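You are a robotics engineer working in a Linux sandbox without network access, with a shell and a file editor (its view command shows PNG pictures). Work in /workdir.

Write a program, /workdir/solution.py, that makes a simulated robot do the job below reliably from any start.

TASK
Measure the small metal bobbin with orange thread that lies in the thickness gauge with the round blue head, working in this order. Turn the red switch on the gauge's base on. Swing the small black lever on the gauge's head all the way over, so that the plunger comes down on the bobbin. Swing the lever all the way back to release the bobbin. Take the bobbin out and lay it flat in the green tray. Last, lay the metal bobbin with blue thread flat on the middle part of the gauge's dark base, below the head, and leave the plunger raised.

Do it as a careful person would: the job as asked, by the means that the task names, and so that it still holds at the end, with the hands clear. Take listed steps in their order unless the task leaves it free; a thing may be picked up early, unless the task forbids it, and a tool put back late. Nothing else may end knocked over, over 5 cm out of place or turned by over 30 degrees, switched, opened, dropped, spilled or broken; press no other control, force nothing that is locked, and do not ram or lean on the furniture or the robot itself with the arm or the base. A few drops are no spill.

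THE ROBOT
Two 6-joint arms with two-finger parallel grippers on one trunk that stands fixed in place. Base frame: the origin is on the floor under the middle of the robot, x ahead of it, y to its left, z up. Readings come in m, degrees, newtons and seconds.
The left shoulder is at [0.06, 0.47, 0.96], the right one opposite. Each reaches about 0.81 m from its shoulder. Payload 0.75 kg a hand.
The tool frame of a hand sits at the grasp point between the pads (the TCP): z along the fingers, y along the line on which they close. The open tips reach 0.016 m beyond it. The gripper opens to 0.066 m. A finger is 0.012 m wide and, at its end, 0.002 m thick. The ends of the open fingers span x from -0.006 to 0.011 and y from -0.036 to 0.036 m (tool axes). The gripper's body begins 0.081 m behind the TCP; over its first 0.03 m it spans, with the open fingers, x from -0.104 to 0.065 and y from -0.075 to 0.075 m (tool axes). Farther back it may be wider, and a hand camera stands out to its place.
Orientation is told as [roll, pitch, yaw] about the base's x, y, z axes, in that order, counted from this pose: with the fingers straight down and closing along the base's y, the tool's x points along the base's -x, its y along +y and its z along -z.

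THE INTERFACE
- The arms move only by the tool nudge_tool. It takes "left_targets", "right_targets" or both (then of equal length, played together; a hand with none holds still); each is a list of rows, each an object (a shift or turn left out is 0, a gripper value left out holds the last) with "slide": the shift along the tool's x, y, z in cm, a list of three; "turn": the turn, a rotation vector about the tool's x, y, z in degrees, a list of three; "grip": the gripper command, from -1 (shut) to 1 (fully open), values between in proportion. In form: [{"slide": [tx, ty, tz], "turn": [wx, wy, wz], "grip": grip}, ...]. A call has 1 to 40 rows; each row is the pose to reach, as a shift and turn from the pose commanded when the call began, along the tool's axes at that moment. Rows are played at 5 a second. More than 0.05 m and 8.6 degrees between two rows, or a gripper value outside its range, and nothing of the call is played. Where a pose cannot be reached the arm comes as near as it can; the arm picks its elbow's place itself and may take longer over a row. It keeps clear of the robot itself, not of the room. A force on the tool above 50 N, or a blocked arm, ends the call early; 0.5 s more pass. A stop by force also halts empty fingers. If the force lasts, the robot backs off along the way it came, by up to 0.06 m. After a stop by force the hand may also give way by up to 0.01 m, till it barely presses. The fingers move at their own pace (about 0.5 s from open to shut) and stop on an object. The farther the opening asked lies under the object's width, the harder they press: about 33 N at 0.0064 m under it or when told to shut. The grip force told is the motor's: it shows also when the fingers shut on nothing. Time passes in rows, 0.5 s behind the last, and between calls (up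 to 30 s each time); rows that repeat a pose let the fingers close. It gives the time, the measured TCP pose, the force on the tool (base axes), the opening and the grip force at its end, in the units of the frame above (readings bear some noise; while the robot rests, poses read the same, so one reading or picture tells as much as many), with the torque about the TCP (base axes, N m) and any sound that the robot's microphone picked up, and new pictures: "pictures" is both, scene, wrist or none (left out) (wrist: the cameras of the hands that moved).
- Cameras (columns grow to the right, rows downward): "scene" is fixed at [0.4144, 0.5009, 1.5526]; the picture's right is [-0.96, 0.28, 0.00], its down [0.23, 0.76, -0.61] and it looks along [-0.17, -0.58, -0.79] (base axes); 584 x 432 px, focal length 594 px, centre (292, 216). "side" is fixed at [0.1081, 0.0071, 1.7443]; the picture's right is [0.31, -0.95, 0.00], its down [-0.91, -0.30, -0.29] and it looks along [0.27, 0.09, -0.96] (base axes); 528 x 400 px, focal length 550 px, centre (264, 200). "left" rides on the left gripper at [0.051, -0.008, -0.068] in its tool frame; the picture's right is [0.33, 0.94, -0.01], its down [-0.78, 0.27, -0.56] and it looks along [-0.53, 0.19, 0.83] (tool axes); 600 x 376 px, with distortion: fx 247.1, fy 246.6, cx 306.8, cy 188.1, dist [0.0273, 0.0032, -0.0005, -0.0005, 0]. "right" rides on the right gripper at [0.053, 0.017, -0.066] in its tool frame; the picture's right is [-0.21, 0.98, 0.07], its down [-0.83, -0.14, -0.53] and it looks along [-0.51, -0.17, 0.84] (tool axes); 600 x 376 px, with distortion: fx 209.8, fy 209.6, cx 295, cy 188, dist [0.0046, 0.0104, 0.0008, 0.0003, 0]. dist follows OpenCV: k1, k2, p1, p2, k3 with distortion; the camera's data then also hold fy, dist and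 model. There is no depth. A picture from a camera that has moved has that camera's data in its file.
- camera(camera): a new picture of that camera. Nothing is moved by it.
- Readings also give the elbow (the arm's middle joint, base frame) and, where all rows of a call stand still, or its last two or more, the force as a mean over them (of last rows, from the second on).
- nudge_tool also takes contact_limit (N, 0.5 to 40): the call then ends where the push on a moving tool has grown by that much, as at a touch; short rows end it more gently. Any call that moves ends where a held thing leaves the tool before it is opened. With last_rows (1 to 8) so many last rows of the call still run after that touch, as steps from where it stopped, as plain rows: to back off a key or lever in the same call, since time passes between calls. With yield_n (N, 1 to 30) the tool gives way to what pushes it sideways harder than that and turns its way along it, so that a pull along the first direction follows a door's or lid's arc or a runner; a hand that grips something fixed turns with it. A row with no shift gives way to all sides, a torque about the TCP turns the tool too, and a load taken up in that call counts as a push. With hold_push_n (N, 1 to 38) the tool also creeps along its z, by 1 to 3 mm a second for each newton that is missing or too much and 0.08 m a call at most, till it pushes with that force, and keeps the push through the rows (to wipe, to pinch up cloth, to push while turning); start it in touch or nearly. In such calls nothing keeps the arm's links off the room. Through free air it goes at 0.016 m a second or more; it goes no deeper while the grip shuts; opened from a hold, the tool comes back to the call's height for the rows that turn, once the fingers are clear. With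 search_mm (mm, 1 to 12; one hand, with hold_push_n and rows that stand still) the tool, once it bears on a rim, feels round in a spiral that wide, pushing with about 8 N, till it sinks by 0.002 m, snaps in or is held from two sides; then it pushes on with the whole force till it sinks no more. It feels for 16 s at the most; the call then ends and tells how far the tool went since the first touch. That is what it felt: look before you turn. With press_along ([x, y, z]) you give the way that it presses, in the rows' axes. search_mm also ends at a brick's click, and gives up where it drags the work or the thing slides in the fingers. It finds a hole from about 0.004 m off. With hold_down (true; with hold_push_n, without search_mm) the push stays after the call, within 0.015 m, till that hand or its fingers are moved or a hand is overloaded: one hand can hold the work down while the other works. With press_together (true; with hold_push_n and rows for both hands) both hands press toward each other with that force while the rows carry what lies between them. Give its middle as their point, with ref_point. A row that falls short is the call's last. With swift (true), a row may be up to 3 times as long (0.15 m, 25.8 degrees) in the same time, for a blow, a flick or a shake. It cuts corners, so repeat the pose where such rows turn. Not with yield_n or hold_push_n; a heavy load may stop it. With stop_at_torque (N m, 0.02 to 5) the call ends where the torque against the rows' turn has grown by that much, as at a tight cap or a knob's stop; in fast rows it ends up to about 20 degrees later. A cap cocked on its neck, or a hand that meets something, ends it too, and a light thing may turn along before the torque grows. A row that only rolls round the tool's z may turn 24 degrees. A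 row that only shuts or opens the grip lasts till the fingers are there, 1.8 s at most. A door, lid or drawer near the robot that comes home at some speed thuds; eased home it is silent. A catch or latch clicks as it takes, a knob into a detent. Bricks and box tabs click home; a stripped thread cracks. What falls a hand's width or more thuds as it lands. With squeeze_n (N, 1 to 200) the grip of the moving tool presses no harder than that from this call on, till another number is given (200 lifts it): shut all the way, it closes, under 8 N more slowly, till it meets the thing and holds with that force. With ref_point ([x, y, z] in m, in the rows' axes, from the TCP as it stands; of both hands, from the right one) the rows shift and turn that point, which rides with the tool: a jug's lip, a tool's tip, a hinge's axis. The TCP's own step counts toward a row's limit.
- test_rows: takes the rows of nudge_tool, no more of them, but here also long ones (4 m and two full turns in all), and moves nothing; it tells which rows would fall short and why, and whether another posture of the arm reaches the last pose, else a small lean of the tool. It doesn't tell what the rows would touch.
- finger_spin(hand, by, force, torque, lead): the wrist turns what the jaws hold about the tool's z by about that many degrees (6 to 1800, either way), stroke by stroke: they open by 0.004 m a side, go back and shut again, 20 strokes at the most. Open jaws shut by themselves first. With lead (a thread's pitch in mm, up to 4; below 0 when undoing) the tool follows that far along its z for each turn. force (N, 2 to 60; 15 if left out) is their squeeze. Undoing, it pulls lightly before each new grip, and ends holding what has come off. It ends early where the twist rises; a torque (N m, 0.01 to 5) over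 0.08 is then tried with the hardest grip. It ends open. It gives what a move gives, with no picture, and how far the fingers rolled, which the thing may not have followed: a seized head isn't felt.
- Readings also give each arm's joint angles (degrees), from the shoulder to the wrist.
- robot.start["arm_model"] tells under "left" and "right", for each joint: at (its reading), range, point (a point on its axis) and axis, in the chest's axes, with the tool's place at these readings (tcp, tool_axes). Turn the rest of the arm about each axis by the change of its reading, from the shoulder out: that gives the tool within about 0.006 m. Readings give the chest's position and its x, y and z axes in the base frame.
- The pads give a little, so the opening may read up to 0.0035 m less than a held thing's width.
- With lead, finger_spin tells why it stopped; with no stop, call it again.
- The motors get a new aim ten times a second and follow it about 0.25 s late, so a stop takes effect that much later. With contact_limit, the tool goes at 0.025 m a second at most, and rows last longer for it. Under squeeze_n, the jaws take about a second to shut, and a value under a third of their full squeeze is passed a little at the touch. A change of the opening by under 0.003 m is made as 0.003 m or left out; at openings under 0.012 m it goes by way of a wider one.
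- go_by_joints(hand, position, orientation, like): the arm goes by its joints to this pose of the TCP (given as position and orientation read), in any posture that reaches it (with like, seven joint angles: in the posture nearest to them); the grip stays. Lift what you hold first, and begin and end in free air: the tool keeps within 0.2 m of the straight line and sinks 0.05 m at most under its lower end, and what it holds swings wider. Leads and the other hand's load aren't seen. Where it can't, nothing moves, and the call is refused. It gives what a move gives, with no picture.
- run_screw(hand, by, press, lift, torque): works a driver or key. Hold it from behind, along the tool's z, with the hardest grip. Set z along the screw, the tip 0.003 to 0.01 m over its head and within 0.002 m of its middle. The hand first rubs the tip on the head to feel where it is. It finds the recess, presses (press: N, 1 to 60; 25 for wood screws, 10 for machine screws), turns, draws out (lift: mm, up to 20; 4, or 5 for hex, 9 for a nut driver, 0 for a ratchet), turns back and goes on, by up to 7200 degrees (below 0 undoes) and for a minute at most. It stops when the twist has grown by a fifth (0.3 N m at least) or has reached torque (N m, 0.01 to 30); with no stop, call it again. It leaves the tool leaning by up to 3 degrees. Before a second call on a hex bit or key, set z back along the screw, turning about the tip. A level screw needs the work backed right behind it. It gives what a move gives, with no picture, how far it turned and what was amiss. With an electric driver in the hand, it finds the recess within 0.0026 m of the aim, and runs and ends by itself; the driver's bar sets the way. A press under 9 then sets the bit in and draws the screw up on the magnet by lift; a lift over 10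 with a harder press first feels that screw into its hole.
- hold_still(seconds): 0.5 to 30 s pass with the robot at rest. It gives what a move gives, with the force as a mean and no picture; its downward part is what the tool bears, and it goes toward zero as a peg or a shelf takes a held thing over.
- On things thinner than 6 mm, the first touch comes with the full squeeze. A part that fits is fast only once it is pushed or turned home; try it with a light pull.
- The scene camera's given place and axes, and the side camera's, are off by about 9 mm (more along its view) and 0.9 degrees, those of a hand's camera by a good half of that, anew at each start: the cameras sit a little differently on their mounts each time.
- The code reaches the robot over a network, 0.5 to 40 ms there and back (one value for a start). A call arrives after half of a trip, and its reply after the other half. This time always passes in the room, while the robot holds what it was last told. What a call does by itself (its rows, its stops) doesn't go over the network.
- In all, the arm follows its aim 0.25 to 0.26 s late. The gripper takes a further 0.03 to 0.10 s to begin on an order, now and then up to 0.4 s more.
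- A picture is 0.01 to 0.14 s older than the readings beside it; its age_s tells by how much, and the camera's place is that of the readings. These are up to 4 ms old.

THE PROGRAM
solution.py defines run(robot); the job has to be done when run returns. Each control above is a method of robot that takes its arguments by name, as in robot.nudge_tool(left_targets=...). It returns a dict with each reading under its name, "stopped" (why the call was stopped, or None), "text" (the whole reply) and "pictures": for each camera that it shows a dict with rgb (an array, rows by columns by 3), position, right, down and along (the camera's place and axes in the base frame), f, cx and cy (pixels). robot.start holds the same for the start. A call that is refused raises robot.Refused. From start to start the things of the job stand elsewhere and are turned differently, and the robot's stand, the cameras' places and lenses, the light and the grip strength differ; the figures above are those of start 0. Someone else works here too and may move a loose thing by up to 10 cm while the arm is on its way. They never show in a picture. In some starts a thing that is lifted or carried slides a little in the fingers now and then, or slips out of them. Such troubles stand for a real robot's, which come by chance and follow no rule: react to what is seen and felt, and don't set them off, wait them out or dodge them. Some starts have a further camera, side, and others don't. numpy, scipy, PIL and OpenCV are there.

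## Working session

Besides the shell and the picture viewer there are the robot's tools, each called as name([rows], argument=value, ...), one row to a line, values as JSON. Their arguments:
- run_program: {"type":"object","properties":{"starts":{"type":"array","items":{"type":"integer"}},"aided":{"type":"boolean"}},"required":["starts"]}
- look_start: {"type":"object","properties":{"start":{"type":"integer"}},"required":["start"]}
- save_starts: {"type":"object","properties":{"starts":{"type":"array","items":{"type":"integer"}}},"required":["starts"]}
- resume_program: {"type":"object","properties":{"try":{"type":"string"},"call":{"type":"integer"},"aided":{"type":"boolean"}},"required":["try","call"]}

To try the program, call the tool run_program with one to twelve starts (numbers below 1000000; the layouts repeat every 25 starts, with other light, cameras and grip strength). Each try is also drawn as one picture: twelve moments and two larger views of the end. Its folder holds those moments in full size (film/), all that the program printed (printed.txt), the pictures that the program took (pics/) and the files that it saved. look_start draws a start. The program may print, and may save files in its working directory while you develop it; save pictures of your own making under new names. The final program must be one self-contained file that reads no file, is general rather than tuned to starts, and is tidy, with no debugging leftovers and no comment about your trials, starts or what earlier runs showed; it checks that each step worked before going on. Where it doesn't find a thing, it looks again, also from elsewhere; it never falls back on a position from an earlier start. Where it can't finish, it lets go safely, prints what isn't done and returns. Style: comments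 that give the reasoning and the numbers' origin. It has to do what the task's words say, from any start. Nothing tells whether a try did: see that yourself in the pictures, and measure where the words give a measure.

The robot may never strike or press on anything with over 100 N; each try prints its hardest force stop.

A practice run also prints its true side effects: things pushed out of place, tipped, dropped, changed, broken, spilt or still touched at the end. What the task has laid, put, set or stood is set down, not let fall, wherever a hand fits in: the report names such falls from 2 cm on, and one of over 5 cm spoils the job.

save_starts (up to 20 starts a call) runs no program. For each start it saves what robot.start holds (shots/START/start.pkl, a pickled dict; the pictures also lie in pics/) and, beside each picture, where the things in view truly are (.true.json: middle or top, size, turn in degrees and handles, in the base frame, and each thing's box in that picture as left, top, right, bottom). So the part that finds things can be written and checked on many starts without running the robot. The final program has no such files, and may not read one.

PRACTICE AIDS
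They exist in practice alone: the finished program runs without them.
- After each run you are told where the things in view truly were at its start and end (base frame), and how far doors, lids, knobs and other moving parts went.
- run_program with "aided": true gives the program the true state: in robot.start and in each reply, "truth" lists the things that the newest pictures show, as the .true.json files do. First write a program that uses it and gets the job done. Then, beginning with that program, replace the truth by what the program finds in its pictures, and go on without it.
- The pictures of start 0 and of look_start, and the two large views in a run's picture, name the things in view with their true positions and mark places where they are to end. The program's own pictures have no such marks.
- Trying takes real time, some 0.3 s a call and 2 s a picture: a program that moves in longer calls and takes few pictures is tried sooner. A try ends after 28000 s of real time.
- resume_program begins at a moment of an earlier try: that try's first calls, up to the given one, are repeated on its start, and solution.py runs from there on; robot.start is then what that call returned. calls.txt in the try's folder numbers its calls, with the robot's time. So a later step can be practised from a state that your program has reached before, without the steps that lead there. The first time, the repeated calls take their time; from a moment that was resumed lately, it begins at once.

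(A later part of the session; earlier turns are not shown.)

```bash
cd /workdir && cat src/a_shapes.py
```

```text
"""Measure a bobbin in the thickness gauge, put it in the tray and load the next one.

The arms lie millimetres and degrees from where they are read, while the parts are only a
centimetre across. So the program keeps one Kalman filter over the places of the things and the
errors of the arms and cameras, and feeds it with the outlines of the things in each picture.
Every step picks the arm and hand attitude with the most room, looks from close by, acts, and
looks again to see that it worked.

Lengths are in metres and angles in radians; shapes are written in millimetres.
"""
import itertools
from collections import namedtuple
from functools import cache, partial

import cv2
import numpy as np
from scipy.spatial import ConvexHull
from scipy.spatial.transform import Rotation

MM = 1e-3
DEG = np.pi / 180
UP = np.array([0.0, 0.0, 1.0])
FINGERS_DOWN = np.diag([-1.0, 1.0, -1.0])  # the tool's axes at roll = pitch = yaw = 0


class Setback(Exception):
    """An attempt did not go as planned; the step may look again and start over."""


# ---------------------------------------------------------------------------------- geometry

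def rot_x(angle):
    c, s = np.cos(angle), np.sin(angle)
    return np.array([[1, 0, 0], [0, c, -s], [0, s, c]])


def rot_y(angle):
    c, s = np.cos(angle), np.sin(angle)
    return np.array([[c, 0, s], [0, 1, 0], [-s, 0, c]])


def rot_z(angle):
    c, s = np.cos(angle), np.sin(angle)
    return np.array([[c, -s, 0], [s, c, 0], [0, 0, 1]])


def rotation(vector):
    return cv2.Rodrigues(np.array(vector, float))[0]


def rotation_vector(matrix):
    return Rotation.from_matrix(matrix).as_rotvec()


def length(vector):
    return float(np.linalg.norm(vector))


def attitude(heading, tilt, roll=np.pi):
    """Tool axes for fingers that lean from straight down by `tilt` and point toward `heading`.

    Rolled by half a turn, the hand has its camera on top, looking down on the work.
    """
    return rot_z(heading) @ rot_y(-tilt) @ FINGERS_DOWN @ rot_z(roll)


def box(low, high, radius=0.0):
    """Corner points of a box, its edges rounded by `radius`."""
    signs = np.array(list(itertools.product((-1, 1), repeat=3)))
    corners = np.where(signs < 0, np.add(low, radius), np.subtract(high, radius))
    if not radius:
        return corners
    fan = np.array(list(itertools.product((0.0, 1.0), repeat=3))[1:])
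    fan /= np.linalg.norm(fan, axis=1, keepdims=True)
    return (corners[:, None] + radius * signs[:, None] * fan).reshape(-1, 3)


def rings(x, y, radius, *heights, sides=24):
    """Level circles round (x, y): one height makes a disc, two make a cylinder."""
    turn = np.linspace(0, 2 * np.pi, sides, endpoint=False)
    circle = np.c_[x + radius * np.cos(turn), y + radius * np.sin(turn)]
    return np.vstack([np.c_[circle, np.full(sides, height)] for height in heights])


def box_skin(low, high, spacing):
    """A grid of points over the faces of a box."""
    ticks = [np.linspace(a, b, int(np.ceil((b - a) / spacing)) + 1) for a, b in zip(low, high)]
    grid = np.array(list(itertools.product(*ticks)))
    return grid[np.any((grid == low) | (grid == high), axis=1)]


# ------------------------------------------------------------------------------------ shapes

class Part:
    """A convex piece of a thing.

    cue: weights on log(red, green, blue) whose sum is higher inside its outline than outside;
         ratios of colours hold up under any brightness. A part with no cue is not looked for.
    painted_on: for a flat mark, the name of the part that carries it.
    true_above: the outline is the real one only above this z (mm).
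    """

    def __init__(self, name, points, cue=None, painted_on=None, true_above=-np.inf):
        self.name = name
        self.points = np.asarray(points, float) * MM
        self.cue = cue
        self.painted_on = painted_on
        self.true_above = true_above * MM
        self.planes = None
        if painted_on is None:
            self.planes = np.unique(ConvexHull(self.points).equations.round(6), axis=0)


GREY, BLUE, RED, GREEN = (-1.8, 0, 1.3), (-1, 0, 1), (1, -1, 0), (-1, 1.2, -0.2)
LIGHT, DARK, ANY_CHANGE = (0.3, 0.4, 0.2), (-0.4, -0.4, -0.2), (0, 0, 0)

# The shapes were measured by fitting outlines to hand-camera pictures. All things scale with the
# workplace, by a size factor near 1 that the filter estimates. The gauge's frame has its origin
# on top of the base under the plunger, x toward the column, y toward the lever and z up.
BENCH_LEVEL = -30 * MM
HEAD_CENTRE = np.array([0, 0, 145.3]) * MM
BASE_CENTRE, BASE_HALF = np.array([25, 0, 0]) * MM, np.array([75, 60]) * MM
GAUGE = [
    Part("base", box((-50, -60, -30), (100, 60, 0), 3.5), GREY),
    Part("head", rings(0, 145.3, 35.9, -11.7, 11.6, sides=40)[:, [2, 0, 1]], BLUE),
    Part("bezel", box((-15, -23, 146), (-11, 23, 168.5))),
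    Part("display", box((-15, -20.2, 149.1), (-15, 20.2, 165.4)), LIGHT, painted_on="bezel"),
    Part("column", rings(75.3, 0, 8.9, 0, 200, sides=16)),
    Part("bracket", box((8, -11, 94), (90, 11, 122))),
    Part("stem", rings(0, 0, 4.5, 70, 112, sides=8)),
    Part("plunger", rings(0, 0, 2.7, 20, 70, sides=8)),
    Part("shoe", rings(0, 0, 5.5, 19.8, 23, sides=12)),
    Part("collar", rings(-25, -40, 7.7, 0, 7.8, sides=16), RED),
]

# The job's things stand on the strip of bench between its front edge and the gauge's back.
# Behind that, other people's tools stand ever higher, and the hands keep out.
STRIP_FRONT, STRIP_BACK = -200 * MM, 160 * MM
BENCH = [Part("bench", box((-200, -1500, -100), (900, 1500, -30))),
         Part("low tools", box((150, -1500, -30), (900, 1500, 50))),
         Part("high tools", box((240, -1500, -30), (900, 1500, 450)))]

# The switch is a blade on the collar; its white mark points at OFF or, a quarter turn clockwise,
# at ON. Angles count from the gauge's x.
SWITCH_PIVOT = np.array([-25, -40, 0]) * MM
SWITCH_OFF, SWITCH_ON = 45 * DEG, -45 * DEG
SWITCH = [Part("blade", box((-8, -5, 3), (8, 5, 23.5), 2.5), RED, true_above=11)]
SWITCH_MARK = np.array([(radius, 0, 24.2) for radius in (3, 4, 5, 6, 7)]) * MM

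# The lever turns about the gauge's y: level and pointing to the front it lets the plunger down.
LEVER_PIVOT = np.array([0, 46.2, 145]) * MM
LEVER_LENGTH = 49.5 * MM
LEVER_OVER, LEVER_BACK = 0.0, 70 * DEG
LEVER = [Part("lever", box((-49.5, -3.6, -3.2), (0, 3.6, 3.2), 1.5), DARK)]

# The tray's frame is on the bench under its middle. Its outline is that of a solid block, but a
# hand or a line of sight meets only its walls and floor.
TRAY_FLOOR, TRAY_HEIGHT = 4 * MM, 40 * MM
TRAY_INSIDE = np.array([64.5, 94.5]) * MM
TRAY_GRID = np.array(list(itertools.product(range(-60, 61, 24), range(-90, 91, 30), (2, 40)))) * MM
TRAY = [
    Part("wall", np.vstack([rings(x, y, radius, height, sides=16)
                            for x in np.linspace(-61, 61, 4) for y in np.linspace(-91, 91, 5)
                            for radius, height in ((5.2, 1.5), (8.1, 39.6))]),
         GREEN, painted_on="floor"),
    Part("floor", box((-66, -96, 0), (66, 96, 4))),
] + [Part("wall", box(low, high)) for low, high in [
    ((-70, -100, 0), (-64, 100, 40)), ((64, -100, 0), (70, 100, 40)),
    ((-70, -100, 0), (70, -94, 40)), ((-70, 94, 0), (70, 100, 40))]]

# A bobbin's frame is at its middle, z along its bore. The flange mirrors the lamps and may look
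# anything from white to dark grey; the bore is always darker.
BOBBIN_RADIUS, BOBBIN_HEIGHT = 10.3 * MM, 9.2 * MM


def bobbin_parts(name):
    return [Part(name, rings(0, 0, 10.3, -4.6, 4.6, sides=16)),
            Part("flange", rings(0, 0, 10.3, 4.6), ANY_CHANGE, painted_on=name),
            Part("bore", rings(0, 0, 2.9, 4.6), DARK, painted_on=name)]


# All hand poses in this program are those of the middle between the fingers' ends, which lies
# here in the tool's frame. A finger's end is an edge 10 mm long.
TIP = np.array([3, 0, 15]) * MM
TIP_HALF_WIDTH = 5 * MM


def finger_section(opening, side, back):
    """Corners (mm from the tip) of a finger's cross-section `back` mm behind its end.

    The fingers are wedges up to 62 mm from the end, and toe in, so that they pinch with the ends.
    """
    taper = min(back, 62)
    return np.array([[x, side * (opening / MM / 2 + y), -back]
                     for x in (4.9 + 0.207 * taper, -4.9 - 0.356 * taper)
                     for y in (-0.08 + 0.098 * taper, 1.98 + 0.428 * taper)])


def finger_parts(opening):
    """The fingers as their own camera sees them: wedges, and a bulge from 36 mm back."""
    parts = []
    for side in (1, -1):
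        end, neck, root = (finger_section(opening, side, back) for back in (0, 36, 62))
        parts.append(Part(f"finger {side}", np.vstack([end, root]), DARK, true_above=-33))
        parts.append(Part("bulge", np.vstack([neck + (2, 0, 0), root + (12, 0, 0)])))
    return parts


@cache
def finger_skin(opening):
    """Points on both fingers, densest near the ends, where they pass the plunger."""
    points = []
    for side in (1, -1):
        for back in (0, 3, 6, 9, 12, 15, 19, 23, 28, 34, 41, 50, 62, 78):
            a, b, c, d = finger_section(opening, side, back)
            points += [a, b, c, d, (a + b) / 2, (c + d) / 2, (a + c) / 2, (b + d) / 2]
    return np.array(points) * MM


# The rest of the hand, after the data sheet and pictures: finger rail, wrist, and the housing
# that stands out on the side away from the hand camera.
HAND_SKIN = np.vstack([
    box_skin((-28, -75, -105), (32, 75, -81), 14),
    box_skin((-32, -32, -220), (45, 32, -105), 24),
    box_skin((-60, -12, -140), (-32, 12, -112), 15),
    box_skin((-21, -21, -20), (21, 21, 12), 14) @ rot_y(25 * DEG).T + (-80, 0, -103),
]) * MM - TIP
CAMERA_SKIN = box_skin((-11, -11, -24), (11, 11, 0), 8) * MM  # in the camera's axes

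# The robot's own deck, the shoulder mounts on it and the parked right arm.
ROBOT = [Part("deck", box((-300, -602, 788), (172, 602, 835))),
         Part("parked arm", box((-150, -560, 1080), (330, -380, 1420))),
         Part("mount", rings(60, -470, 77, 833, 982, sides=8)),
         Part("mount", rings(60, 470, 77, 833, 982, sides=8))]
```

```bash
cd /workdir && sed -n 1,340p src/b_vision.py
```

```text
# --------------------------------------------------------------------------------- the filter

class Belief:
    """Mean and covariance of all unknowns, in named groups."""

    def __init__(self):
        self.mean = np.zeros(0)
        self.cov = np.zeros((0, 0))
        self.index = {}

    def __getitem__(self, name):
        return self.mean[self.index[name]]

    def reset(self, name, mean, spread):
        """Start a group afresh; `spread` holds standard deviations or a whole covariance."""
        if name not in self.index:
            self.index[name] = len(self.mean) + np.arange(len(spread))
            self.mean = np.pad(self.mean, (0, len(spread)))
            self.cov = np.pad(self.cov, (0, len(spread)))
        at = self.index[name]
        self.mean[at] = mean
        self.cov[at, :] = self.cov[:, at] = 0
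        self.cov[np.ix_(at, at)] = spread if np.ndim(spread) == 2 else np.diag(np.square(spread))

    def loosen(self, name, spread, keep=1.0):
        """Let a group drift by `spread`, keeping that share of its value."""
        at = self.index[name]
        self.mean[at] *= keep
        self.cov[at, :] *= keep
        self.cov[:, at] *= keep
        self.cov[at, at] += np.square(spread)

    def save(self):
        return self.mean.copy(), self.cov.copy(), dict(self.index)

    def restore(self, saved):
        self.mean, self.cov, self.index = saved[0].copy(), saved[1].copy(), dict(saved[2])


# ----------------------------------------------------------------------------------- pictures

def camera_pose(picture):
    axes = np.array([picture["right"], picture["down"], picture["along"]], float).T
    return np.array(picture["position"], float), Rotation.from_matrix(axes).as_matrix()


def sample(image, pixels):
    """The image's values at a two-dimensional array of (column, row) places."""
    pixels = pixels.astype(np.float32)
    return cv2.remap(image, pixels[..., 0], pixels[..., 1], cv2.INTER_LINEAR,
                     borderMode=cv2.BORDER_REPLICATE)


def cue_step(difference, cues):
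    """How well differences of log colour (inside less outside) bear out the points' cues."""
    return np.where(cues.any(axis=-1), (difference * cues).sum(axis=-1),
                    np.linalg.norm(difference, axis=-1))


def is_green(colours):
    red, green, blue = np.moveaxis(colours, -1, 0)
    return (green - red > 0.18) & (green - blue > 0.12)


def is_wood(colours):
    """Warm, and lighter than the fingers, which mirror it."""
    red, green, blue = np.moveaxis(colours, -1, 0)
    return (red - green > 0.03) & (red - blue > 0.3) & (red > np.log(115))


def peaks(image, spacing, least, count):
    """(column, row) of the highest local maxima of an image."""
    top = cv2.dilate(image, np.ones((2 * spacing + 1,) * 2, np.uint8))
    rows, columns = np.nonzero((image >= top) & (image > least))
    order = np.argsort(-image[rows, columns])[:count]
    return np.c_[columns[order], rows[order]]


class View:
    """One picture with its lens. A fixed camera's pose is the given one plus an unknown error."""

    def __init__(self, belief, name, picture):
        self.belief = belief
        self.name = name
        self.unknowns = [f"{name} camera"]
        self.given_pose = camera_pose(picture)
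        self.fingers = []
        self.rgb = np.asarray(picture["rgb"], np.float32)
        self.log = np.log(self.rgb + 15)  # the offset keeps the grain of dark pixels small
        self.focal = np.array([picture["f"], picture.get("fy", picture["f"])])
        self.centre = np.array([picture["cx"], picture["cy"]]) - 0.5
        self.distortion = np.array(picture.get("dist", np.zeros(5)), float)
        self.blurs = {}

    def pose(self):
        place, axes = self.given_pose
        error = self.belief[f"{self.name} camera"]
        return place + axes @ error[:3], axes @ rotation(error[3:])

    def lens(self, flat):
        """Pixels of directions (x / z, y / z), by OpenCV's model."""
        x, y = flat[..., 0], flat[..., 1]
        k1, k2, p1, p2, k3 = self.distortion
        r2 = np.minimum(x * x + y * y, 4)  # the polynomial holds only within the picture
        gain = 1 + r2 * (k1 + r2 * (k2 + r2 * k3))
        bent = np.stack([x * gain + 2 * p1 * x * y + p2 * (r2 + 2 * x * x),
                         y * gain + p1 * (r2 + 2 * y * y) + 2 * p2 * x * y], axis=-1)
        return bent * self.focal + self.centre

    def project(self, points):
        place, axes = self.pose()
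        local = (points - place) @ axes
        return self.lens(np.clip(local[..., :2] / np.maximum(local[..., 2:], MM), -20, 20))

    def on_level(self, pixel, height):
        """Where a pixel's line of sight meets a level plane; None if it does not, nearby."""
        flat = (pixel - self.centre) / self.focal
        for _ in range(6):
            flat = flat + 0.8 * (pixel - self.lens(flat)) / self.focal
        place, axes = self.pose()
        ray = axes @ np.append(flat, 1)
        depth = (height - place[2]) / (ray[2] + 1e-9)
        return place + depth * ray if 0.03 < depth < 2.5 else None

    def shows(self, pixels, border=4):
        limit = np.array(self.rgb.shape[1::-1]) - 1 - border
        return np.all((pixels > border) & (pixels < limit), axis=-1)

    def blurred(self, width):
        if width not in self.blurs:
            self.blurs[width] = cv2.GaussianBlur(self.log, (0, 0), width / 2)
        return self.blurs[width]

    def contrast(self, pixels, outline, width):
        """For each trial placing of an outline, how much of it lies on the right kind of edge."""
        image, across = self.blurred(width), width * outline.normals
        difference = sample(image, pixels - across) - sample(image, pixels + across)
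        return np.clip(cue_step(difference, outline.cues), -0.5, 0.5).mean(axis=1)

    def edges(self, outline, reach):
        """How far along its normal each outline point's edge lies, and whether there is one.

        The colour cue chooses among the edges in reach; the steepest change places it finely.
        """
        offsets = np.arange(-reach - 3, reach + 3.1, 0.5)
        lines = outline.pixels[:, None] + offsets[:, None] * outline.normals[:, None]
        along = (outline.normals[:, ::-1] * (1, -1))[:, None]
        colours = sum(sample(self.rgb, lines + shift * along) for shift in (-1, 0, 1)) / 3
        slope = cv2.blur(np.linalg.norm(np.gradient(colours, axis=1), axis=2), (3, 1))
        logs = np.log(colours + 15)
        difference = (logs[:, :-10] + logs[:, 2:-8] - logs[:, 8:-2] - logs[:, 10:]) / 2
        step = cue_step(difference, outline.cues[:, None])
        offsets, before, here, after = offsets[5:-5], slope[:, 4:-6], slope[:, 5:-5], slope[:, 6:-4]
        merit = (here >= after) * (here > before) * (step > 0.2) * step * np.sqrt(here)
        merit = merit * np.exp(-0.7 * (offsets / reach) ** 2)
        best = np.arange(len(merit)), merit.argmax(axis=1)
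        curve = np.minimum(before[best] - 2 * here[best] + after[best], -1e-6)
        fine = np.clip(0.25 * (before[best] - after[best]) / curve, -0.5, 0.5)
        return offsets[best[1]] + fine, merit[best] > 0


class HandView(View):
    """A hand camera's picture: its pose follows from the joints, and the fingers are in it."""

    def __init__(self, arm, picture):
        super().__init__(arm.belief, arm.name, picture)
        self.arm = arm
        self.unknowns = arm.unknowns
        self.joints = arm.joints_of_camera(self.given_pose)
        self.fingers = finger_parts(arm.opening)

    def hand_pose(self):
        return self.arm.true_pose(self.joints)

    def pose(self):
        place, axes = self.hand_pose()
        offset, turn = self.arm.camera_mount()
        return place + axes @ offset, axes @ turn


class Outline:
    """The visible points on a thing's outline: in its own frame and in the picture."""

    def __init__(self, pieces):
        self.points, self.pixels, self.normals, self.cues, self.parts = (
            np.concatenate(column) for column in zip(*pieces))

    def __len__(self):
        return len(self.points)


class Solids:
    """Convex parts placed in the base frame, for distances and lines of sight."""

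    def __init__(self, placed_parts):
        self.names, planes = [], []
        for part, (origin, axes, size) in placed_parts:
            if part.planes is not None:
                normals = part.planes[:, :3] @ axes.T
                planes.append(np.c_[normals, size * part.planes[:, 3] - normals @ origin])
                self.names.append(part.name)
        self.names = np.array(self.names)
        self.starts = np.cumsum([0] + [len(group) for group in planes[:-1]])
        self.planes = np.vstack(planes).astype(np.float32)

    def above_planes(self, points):
        return self.planes[:, :3] @ points.T.astype(np.float32) + self.planes[:, 3:]

    def distances(self, points):
        """Solids by points: the height over the farthest face, never more than the distance."""
        return np.maximum.reduceat(self.above_planes(points), self.starts)

    def hide(self, eye, points, margin, but=()):
        """Which points lie behind a solid grown by `margin`, as seen from the eye."""
        near, far = self.above_planes(eye[None]) - margin, self.above_planes(points) - margin
        crossing = near / np.where(near == far, -1e-9, near - far)
        enters = np.maximum.reduceat(np.where(far < near, crossing, 0), self.starts)
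        leaves = np.minimum.reduceat(np.where(far < near, 1, crossing), self.starts)
        blocked = np.maximum(enters, 0) < np.minimum(leaves, 1)
        return blocked[~np.isin(self.names, but)].any(axis=0)


def silhouette(view, part, frame):
    """Points every few pixels round a convex part's outline, with their outward normals."""
    origin, axes, size = frame
    eye, eye_axes = view.pose()
    local = (origin + size * part.points @ axes.T - eye) @ eye_axes
    ahead = local[:, 2] > 15 * MM
    corners, depth = part.points[ahead], local[ahead, 2]
    flat = local[ahead, :2] / depth[:, None] * view.focal
    if len(flat) < 3 or min(cv2.minAreaRect(flat.astype(np.float32))[1]) < 3:
        return np.zeros((0, 3)), np.zeros((0, 2))  # edges so close together blur into one
    first = cv2.convexHull(flat.astype(np.float32), returnPoints=False)[:, 0]
    second = np.roll(first, -1)
    sides = flat[second] - flat[first]
    spans = np.linalg.norm(sides, axis=1) + 1e-9
    ends = np.cumsum(spans)
    stations = np.linspace(0, ends[-1], max(10, int(ends[-1] / 2.5)), endpoint=False)
    side = np.searchsorted(ends, stations, side="right")
    share = 1 - (ends[side] - stations) / spans[side]
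    a, b = first[side], second[side]
    share = share * depth[a] / (share * depth[a] + (1 - share) * depth[b])  # undo the perspective
    points = corners[a] + share[:, None] * (corners[b] - corners[a])
    normals = (sides / spans[:, None])[side, ::-1] * (1, -1)
    real = points[:, 2] > part.true_above
    if part.name == "base":
        # Seen at a glancing angle, a side of the base mirrors the bench, so that the edge that
        # shows is not the side's foot but its top.
        sight, outward = (eye - origin) @ axes / size - points, points - BASE_CENTRE
        wall = np.arange(len(points)), (np.abs(outward[:, :2]) - BASE_HALF).argmax(axis=1)
        facing = (sight * np.sign(outward))[wall] / np.linalg.norm(sight, axis=1)
        points[(facing < 0.18) & (points[:, 2] < -26 * MM), 2] = -3 * MM
        real = (facing > 0.3) | (points[:, 2] > -4 * MM)
    return points[real], normals[real]


# ---------------------------------------------------------------------------------- the scene

class Scene:
    """What is known of the things, and how a picture adds to it."""

    def __init__(self):
        self.belief = Belief()
        self.random = np.random.default_rng(0)
        self.parts = {"gauge": GAUGE, "switch": SWITCH, "lever": LEVER, "tray": TRAY,
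                      "orange": bobbin_parts("orange"), "blue": bobbin_parts("blue")}
        self.located = set()
        self.bench = None  # the gauge's place and heading when first found
        self.rests_at = {}  # for each bobbin the level of what it lies on, in the gauge's frame
        self.belief.reset("switch", SWITCH_OFF, [5 * DEG])
        self.belief.reset("lever", LEVER_BACK, [5 * DEG])

    @property
    def size(self):
        return self.belief["gauge"][4]

    @property
    def heading(self):
        return self.belief["gauge"][3]

    def from_gauge(self, point):
        return self.belief["gauge"][:3] + self.size * rot_z(self.heading) @ point

    def height(self, level):
        return self.belief["gauge"][2] + self.size * level

    def frame(self, thing, view=None):
        """(origin, axes, size) of a thing in the base frame."""
        if thing == "fingers":
            return *view.hand_pose(), 1.0
        if thing == "bench":
            return np.append(self.bench[:2], self.height(0)), rot_z(self.bench[3]), self.size
        state, axes = self.belief[thing], rot_z(self.heading)
        if thing == "gauge":
            origin = state[:3]
        elif thing == "switch":
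            origin, axes = self.from_gauge(SWITCH_PIVOT), axes @ rot_z(state[0])
        elif thing == "lever":
            origin, axes = self.from_gauge(LEVER_PIVOT), axes @ rot_y(state[0])
        elif thing == "tray":
            origin, axes = np.append(state[:2], self.height(BENCH_LEVEL)), rot_z(state[2])
        else:
            origin = np.append(state[:2], self.height(self.rests_at[thing] + BOBBIN_HEIGHT / 2))
        return origin, axes, self.size

    def within(self, thing, points):
        """Points of the base frame in a thing's own frame, at size 1."""
        origin, axes, size = self.frame(thing)
        return (points - origin) @ axes / size

    def placed_parts(self, things, view=None):
        placed = []
        for thing in sorted(things):
            frame = self.frame(thing, view)
            parts = view.fingers if thing == "fingers" else self.parts[thing]
            placed += [(part, frame) for part in parts]
        return placed

    def sight_blockers(self, view):
        return Solids(self.placed_parts(self.located | ({"fingers"} if view.fingers else set()),
                                        view))

    def pixels(self, view, thing, points):
        origin, axes, size = self.frame(thing, view)
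        return view.project(origin + size * points @ axes.T)

    def outline(self, view, thing):
        """Where the picture should show the thing's edges; None if too little of it is in view."""
        eye = view.pose()[0]
        blockers = None if thing == "fingers" else self.sight_blockers(view)
        pieces = []
        for part, (origin, axes, size) in self.placed_parts([thing], view):
            if part.cue is None:
                continue
            points, normals = silhouette(view, part, (origin, axes, size))
            placed = origin + size * points @ axes.T
            pixels = view.project(placed)
            keep = np.flatnonzero(view.shows(pixels))
```

```bash
cd /workdir && sed -n 341,700p src/b_vision.py
```

```text
            keep = keep[::len(keep) // 100 + 1]
            if len(keep) and blockers:
                two_pixels = min(2 * length(placed[keep[0]] - eye) / view.focal[0], 2.5 * MM)
                own = [part.name, part.painted_on or part.name]
                keep = keep[~blockers.hide(eye, placed[keep], two_pixels, but=own)]
            if len(keep) >= 4:
                pieces.append((points[keep], pixels[keep], normals[keep],
                               np.tile(part.cue, (len(keep), 1)), np.full(len(keep), part.name)))
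        return Outline(pieces) if sum(len(piece[0]) for piece in pieces) >= 10 else None

    def likeness(self, view, thing, width):
        """A quick score for the thing lying just where it is believed to."""
        outline = self.outline(view, thing)
        if outline is None:
            return 0.0
        return view.contrast(outline.pixels[None], outline, width)[0] * np.sqrt(len(outline))

    def sensitivity(self, view, thing, outline, at):
        """How the outline's pixels move with each unknown: points by 2 by unknowns."""
        columns = []
        for i in at:
            value = self.belief.mean[i]
            self.belief.mean[i] += 1e-5
            columns.append((self.pixels(view, thing, outline.points) - outline.pixels) / 1e-5)
            self.belief.mean[i] = value
        return np.stack(columns, axis=-1)

    def rough_step(self, view, outline, slopes, cov):
        """The change of the unknowns, within their spread, that lays the outline on the picture.

        Random trials are narrowed down round by round, on an ever sharper picture.
        """
        values, vectors = np.linalg.eigh(cov)
        root = vectors * np.sqrt(np.maximum(values, 0))
        _, shifts, ways = np.linalg.svd(slopes.reshape(-1, len(cov)) @ root, full_matrices=False)
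        shifts = shifts / np.sqrt(len(outline))
        if shifts[0] < 1.5:
            return np.zeros(len(cov))
        modes = root @ ways[shifts > 0.5].T
        moves = slopes @ modes
        best, spread = np.zeros(modes.shape[1]), np.full(modes.shape[1], 1.3)
        extent = np.ptp(outline.pixels, axis=0).min()
        for width in (6, 4, 3, 2):
            trials = best + spread * self.random.standard_normal((250 * len(best), len(best)))
            trials[0] = best
            pixels = outline.pixels + np.moveaxis(moves @ trials.T, -1, 0)
            score = view.contrast(pixels, outline, int(np.clip(extent / 10, 2, width)))
            leaders = trials[np.argsort(0.002 * (trials ** 2).sum(axis=1) - score)[:20]]
            best, spread = leaders[0], leaders.std(axis=0) + 0.1 * spread
        return modes @ best

    def fit(self, view, thing, needed=0.6):
        """Update the belief from the thing's outline in a picture.

        Gives the share of the outline that was found, or None if the thing is out of view.
        Under the `needed` share the belief stays as it was.
        """
        belief = self.belief
        outline = self.outline(view, thing)
        if outline is None:
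            return None
        names = [f"{view.name} camera"] if thing == "fingers" else view.unknowns + ["gauge", thing]
        at = np.unique(np.concatenate([belief.index[name] for name in names]))
        prior, cov = belief.mean.copy(), belief.cov[np.ix_(at, at)]
        slopes = self.sensitivity(view, thing, outline, at)
        belief.mean[at] += self.rough_step(view, outline, slopes, cov)
        for reach in (5, 3, 2):
            outline = self.outline(view, thing)
            if outline is None:
                belief.mean = prior
                return None
            slopes = np.einsum("nk,nkj->nj", outline.normals,
                               self.sensitivity(view, thing, outline, at))
            miss, found = view.edges(outline, reach)
            surprise = miss + slopes @ (belief.mean - prior)[at]
            # An edge is good to half a pixel, but neighbours err alike: a part counts as 12 points.
            _, part, counts = np.unique(outline.parts, return_inverse=True, return_counts=True)
            # The tray's shape is known less well than the others.
            trust = found * np.minimum(1, 12 / counts[part]) / (2 if thing == "tray" else 0.5) ** 2
            for _ in range(4):
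                weighted = slopes.T * trust / (1 + (miss / (0.45 * reach)) ** 2) ** 2
                information = weighted @ slopes
                gain = belief.cov[:, at] @ np.linalg.inv(np.eye(len(at)) + information @ cov)
                change = gain @ weighted @ surprise
                miss = surprise - slopes @ change[at]
            belief.mean = prior + change
        hits = found & (np.abs(miss) < 1.2)
        share = float(np.average(hits, weights=np.minimum(1, 40 / counts[part])))
        if share < needed:
            belief.mean = prior
        else:
            shrunk = belief.cov - gain @ information @ belief.cov[at]
            belief.cov = (shrunk + shrunk.T) / 2
        return share

    def doubt_gauge(self):
        """The gauge stands loose: a hand at its controls may have shifted it."""
        self.belief.loosen("gauge", (5 * MM, 5 * MM, 0, 3 * DEG, 0))

    def track_gauge(self, view):
        """Whether the gauge is found about where it should be; None if little of it is in view.

        If nothing nearby fits better, half its outline will do: seen from below, the head's
        glossy rim mirrors the ceiling and does not show.
        """
        before = self.belief.save()
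        for shifted, needed in ((False, 0.6), (True, 0.6), (False, 0.45)):
            if shifted:
                if len(self.outline(view, "gauge") or ()) < 40:
                    return None
                self.doubt_gauge()
            if (self.fit(view, "gauge", needed) or 0) >= needed:
                return True
            self.belief.restore(before)
        return False

    def tray_misfit(self, view):
        """The share of the tray's picture that is wrong: wood in its outline, its green outside."""
        inside = np.zeros(view.rgb.shape[:2], np.uint8)
        corners = self.pixels(view, "tray", TRAY[0].points).round().astype(np.int32)
        cv2.fillConvexPoly(inside, cv2.convexHull(corners), 1)
        _, patches = cv2.connectedComponents(is_green(view.blurred(2)).astype(np.uint8))
        green = np.isin(patches, patches[inside > 0]) & (patches > 0)
        wrong = np.where(inside, is_wood(view.blurred(2)), green)
        return wrong.sum() / ((inside | green).sum() + 2000)  # a sliver of it proves nothing

    def track_tray(self, view):
        """Follow the tray, and look for it anew if someone has moved it."""
        if "tray" in self.located:
            self.belief.loosen("tray", (3 * MM, 3 * MM, 1.5 * DEG))
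            self.fit(view, "tray")
            if self.tray_misfit(view) > 0.07:
                self.located.remove("tray")
        if "tray" not in self.located:
            self.find_tray([view])

    def fit_best(self, views, thing, guesses, needed):
        """Fit the thing from each guess (view, mean, spread); keep what the pictures bear out."""
        start, best, best_support = self.belief.save(), None, 0.0
        for first, mean, spread in guesses:
            self.belief.reset(thing, mean, spread)
            support = self.fit(first, thing, needed) or 0.0
            if support >= needed:
                shares = [self.fit(view, thing, needed) for view in views if view is not first]
                support += sum(share for share in shares if share and share >= needed)
                if support > best_support:
                    best, best_support = self.belief.save(), support
            self.belief.restore(start)
        if best:
            self.belief.restore(best)
        return best is not None

    def most_alike(self, thing, guesses, width, count):
        """The guesses (view, mean, spread) that look best at a glance."""
        start, scores = self.belief.save(), []
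        for view, mean, spread in guesses:
            self.belief.reset(thing, mean, spread)
            scores.append(self.likeness(view, thing, width))
        self.belief.restore(start)
        return [guesses[i] for i in np.argsort(scores)[::-1][:count]]

    def find_gauge(self, views):
        """Look for the gauge anywhere: try each blue patch as its head."""
        # One picture does not tell size from distance. As a first guess, a workbench is about
        # 0.8 m high times the size of the workplace; further pictures measure both.
        base_top = 0.8 - BENCH_LEVEL
        with_size = 0.04 * np.array([0, 0, base_top, 0, 1])
        guesses = []
        for view in views:
            red, green, blue = np.moveaxis(view.blurred(2), -1, 0)
            patches = ((blue - red > 0.25) & (green - red > 0.1) & (blue - green > -0.05))
            for pixel in peaks(cv2.GaussianBlur(patches.astype(np.float32), (0, 0), 7), 8, 0.2, 8):
                for size in (0.93, 1.0, 1.07):
                    head = view.on_level(pixel, size * (base_top + HEAD_CENTRE[2]))
                    if head is None or head[0] < 0.1 or length(head[:2]) > 1.4:
                        continue
                    sight = head - view.pose()[0]
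                    sight *= 0.04 * (base_top + HEAD_CENTRE[2]) / min(sight[2], -0.1)
                    linked = with_size + (sight[0], sight[1], 0, 0, 0)
                    spread = np.outer(linked, linked) + np.diag(
                        np.square([0.01, 0.01, 0.012, 12 * DEG, 0.005]))
                    guesses += [(view, (*head[:2], size * base_top, heading * DEG, size), spread)
                                for heading in range(-80, 81, 20)]
        known, self.located = self.located, self.located | {"gauge", "switch", "lever"}
        found = self.fit_best(views, "gauge", self.most_alike("gauge", guesses, 6, 6), 0.6)
        if not found:
            self.located = known
        elif self.bench is None:
            self.bench = self.belief["gauge"]
        return found

    def tray_cover(self, view, placings):
        """For each (x, y, turn) of the tray: the shares of it that look green, and like wood."""
        x, y, z = self.size * TRAY_GRID.T
        flat = (placings[:, :1] + 1j * placings[:, 1:2]) + np.exp(1j * placings[:, 2:]) * (x + 1j * y)
        pixels = view.project(np.stack(np.broadcast_arrays(
            flat.real, flat.imag, self.height(BENCH_LEVEL) + z), axis=-1))
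        colours, shown = sample(view.blurred(2), pixels), view.shows(pixels)
        return (is_green(colours) & shown).mean(axis=1), (is_wood(colours) & shown).mean(axis=1)

    def find_tray(self, views):
        """Look for the tray anywhere on the bench: lay it over each large green patch."""
        shifts = np.array(list(itertools.product(np.arange(-0.06, 0.061, 0.012), repeat=2)))
        guesses = []
        for view in views:
            patches = is_green(view.blurred(2)).astype(np.uint8)
            _, _, stats, centres = cv2.connectedComponentsWithStats(patches)
            for area, pixel in zip(stats[1:, cv2.CC_STAT_AREA], centres[1:]):
                middle = view.on_level(pixel, self.height(BENCH_LEVEL + TRAY_HEIGHT / 2))
                if (middle is None or length(middle - self.frame("bench")[0]) > 0.6
                        or area * (length(middle - view.pose()[0]) / view.focal[0]) ** 2 < 0.07 ** 2):
                    continue
                placings = np.array([(*place, turn) for place in middle[:2] + shifts
                                     for turn in np.arange(0, 180, 10) * DEG])
                green, wood = self.tray_cover(view, placings)
                best = np.argmax(green - 2 * wood)
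                if green[best] > 0.6 and wood[best] < 0.08:
                    guesses.append((view, placings[best], (0.012, 0.012, 6 * DEG)))
        known, self.located = self.located, self.located | {"tray"}
        found = self.fit_best(views, "tray", guesses, 0.55)
        if not found:
            self.located = known
        return found

    def read_lever(self, view):
        """The lever's angle, tried over its whole travel; None if it is not seen."""
        guesses = [(view, angle, [6 * DEG]) for angle in np.linspace(LEVER_OVER, LEVER_BACK, 19)]
        if not self.fit_best([view], "lever", self.most_alike("lever", guesses, 2, 2), 0.5):
            return None
        return float(self.belief["lever"][0])

    def read_switch(self, view):
        """The switch's angle by its white mark on the red blade; None if that is not seen."""
        angles = np.arange(SWITCH_ON - 15 * DEG, SWITCH_OFF + 15 * DEG, DEG)
        origin, axes, size = self.frame("gauge")

        def line(aside):
            turned = np.array([(SWITCH_MARK + (0, aside, 0)) @ rot_z(angle).T for angle in angles])
            return origin + size * (SWITCH_PIVOT + turned) @ axes.T

        mark, left, right = (sample(view.log, view.project(line(aside * MM))).mean(axis=1)
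                             for aside in (0, 2.8, -2.8))
        whiteness = (mark - (left + right) / 2)[:, 1] * ((left + right) @ RED > 0.6)
        best = whiteness.argmax()
        hidden = self.sight_blockers(view).hide(view.pose()[0], line(0)[best], MM, but=["blade"])
        if whiteness[best] < 0.25 or hidden.any():
            return None
        angle = np.average(angles, weights=np.maximum(whiteness - 0.6 * whiteness[best], 0))
        self.belief.reset("switch", angle, [3 * DEG])
        return float(angle)

    def support(self, place):
        """What a bobbin at this place would lie on, and the level of that in the gauge's frame."""
        if np.all(np.abs(self.within("gauge", place) - BASE_CENTRE)[:2] < BASE_HALF):
            return "base", 0.0
        if "tray" in self.located and np.all(np.abs(self.within("tray", place)[:2]) < TRAY_INSIDE):
            return "floor", BENCH_LEVEL + TRAY_FLOOR
        return "bench", BENCH_LEVEL

    def discs(self, view, centre, radius, level):
        """(merit, place) of even discs with a dark middle, of a bobbin's size, round a centre.

        The picture is redrawn as seen from above, so that one set of rings suits all places.
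        """
        cell = 1.2 * MM
        ticks = np.arange(-radius, radius, cell * self.size)
        grid = np.stack(np.broadcast_arrays(centre[0] + ticks, centre[1] + ticks[:, None],
                                            self.height(level + BOBBIN_HEIGHT)), axis=-1)
        pixels = view.project(grid)
        plan = sample(view.log, pixels)
        distance = np.hypot(*np.mgrid[-12:13, -12:13]) * cell / MM

        def ring(image, inner, outer):
            kernel = ((distance >= inner) & (distance < outer)).astype(np.float32)
            return cv2.filter2D(image, -1, kernel / kernel.sum())

        flange = ring(plan, 5, 8.3)
        uneven = np.sqrt(np.abs(ring(plan ** 2, 5, 8.3) - flange ** 2).mean(axis=2))
        bore = (flange - ring(plan, 0, 2)).mean(axis=2)
        # A harmonic mean is high only if the disc stands out on every side, unlike a screw hole.
        soft = cv2.blur(plan, (3, 3))
        rim = 8 / sum(1 / (0.03 + np.linalg.norm(flange - np.roll(soft, shift, (0, 1)), axis=2))
                      for shift in rings(0, 0, 11, 0, sides=8)[:, :2].round().astype(int))
        merit = np.clip(bore, 0, 0.25) * np.minimum(rim, 0.6) / (uneven + 0.06) * view.shows(pixels)
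        return [(merit[row, column], grid[row, column]) for column, row in peaks(merit, 6, 0.15, 8)]

    def bobbin_spots(self, name, views, centre, radius):
        """Places within `radius` of a centre where the bobbin may lie, the likeliest first."""
        others = [self.frame(other)[0] for other in self.located & {"orange", "blue"} - {name}]
        gauge = Solids(self.placed_parts(["gauge"]))
        spots = [(merit, place) for view in views for level in (0.0, BENCH_LEVEL)
                 for merit, place in self.discs(view, centre, radius + 15 * MM, level)
                 if abs(self.support(place)[1] - level) < 10 * MM
                 and length((place - centre)[:2]) < radius
                 and STRIP_FRONT < self.within("bench", place)[0] < STRIP_BACK
                 and not gauge.hide(view.pose()[0], place[None], -3 * MM)[0]
                 and all(length((place - other)[:2]) > 18 * MM for other in others)]
        return [place for _, place in sorted(spots, key=lambda spot: -spot[0])]

    def expect_bobbin(self, name, place):
        self.rests_at[name] = self.support(place)[1]
        self.located.add(name)
        self.belief.reset(name, place[:2], [5 * MM] * 2)

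    def thread_colour(self, view, name):
        """The colour of the thread on the bobbin's near side; None if it cannot be told."""
        middle, eye = self.frame(name)[0], view.pose()[0]
        toward = (eye - middle) * (1, 1, 0) / length((eye - middle)[:2])
        outward = np.array([rot_z(turn * DEG) @ toward for turn in range(-30, 31, 10)])
        outward *= self.size * BOBBIN_RADIUS
        top = middle + self.size * BOBBIN_HEIGHT / 2 * UP
        thread, rim, flange = (view.project(points) for points in
                               (middle + outward, top + outward, top + 0.65 * outward))
        hidden = self.sight_blockers(view).hide(eye, middle + outward, MM, but=[name])
        if length((thread - rim)[3]) < 2 or hidden.mean() > 0.4 or not view.shows(thread).all():
            return None
        # The steel is grey, so comparing with it takes out the camera's colour cast.
        tint = np.median(sample(view.log, thread[None]) - sample(view.log, flange[None]), axis=1)
        red, green, blue = tint[0]
        if blue - red > 0.07 and blue - green > 0.1:  # in the flange's shade it is nearly black
            return "blue"
        return "orange" if red - blue > 0.35 and red - green > 0.2 else None

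    def find_bobbin(self, name, view, centre, radius):
        """Look from close by for the bobbin: lying flat, and with thread of its colour.

        From straight above the thread is hidden; that will do only where the bobbin was just seen.
        """
        belief, rests_at, located = self.belief.save(), dict(self.rests_at), set(self.located)
        for place in self.bobbin_spots(name, [view], centre, radius)[:4]:
            known = name in located and length((place - centre)[:2]) < 25 * MM
            self.expect_bobbin(name, place)
            if (self.fit(view, name) or 0) >= 0.6:
                colour = self.thread_colour(view, name)
                if colour == name or (known and colour is None):
                    return True
            self.belief.restore(belief)
        self.rests_at, self.located = rests_at, located - {name}
        return False
```

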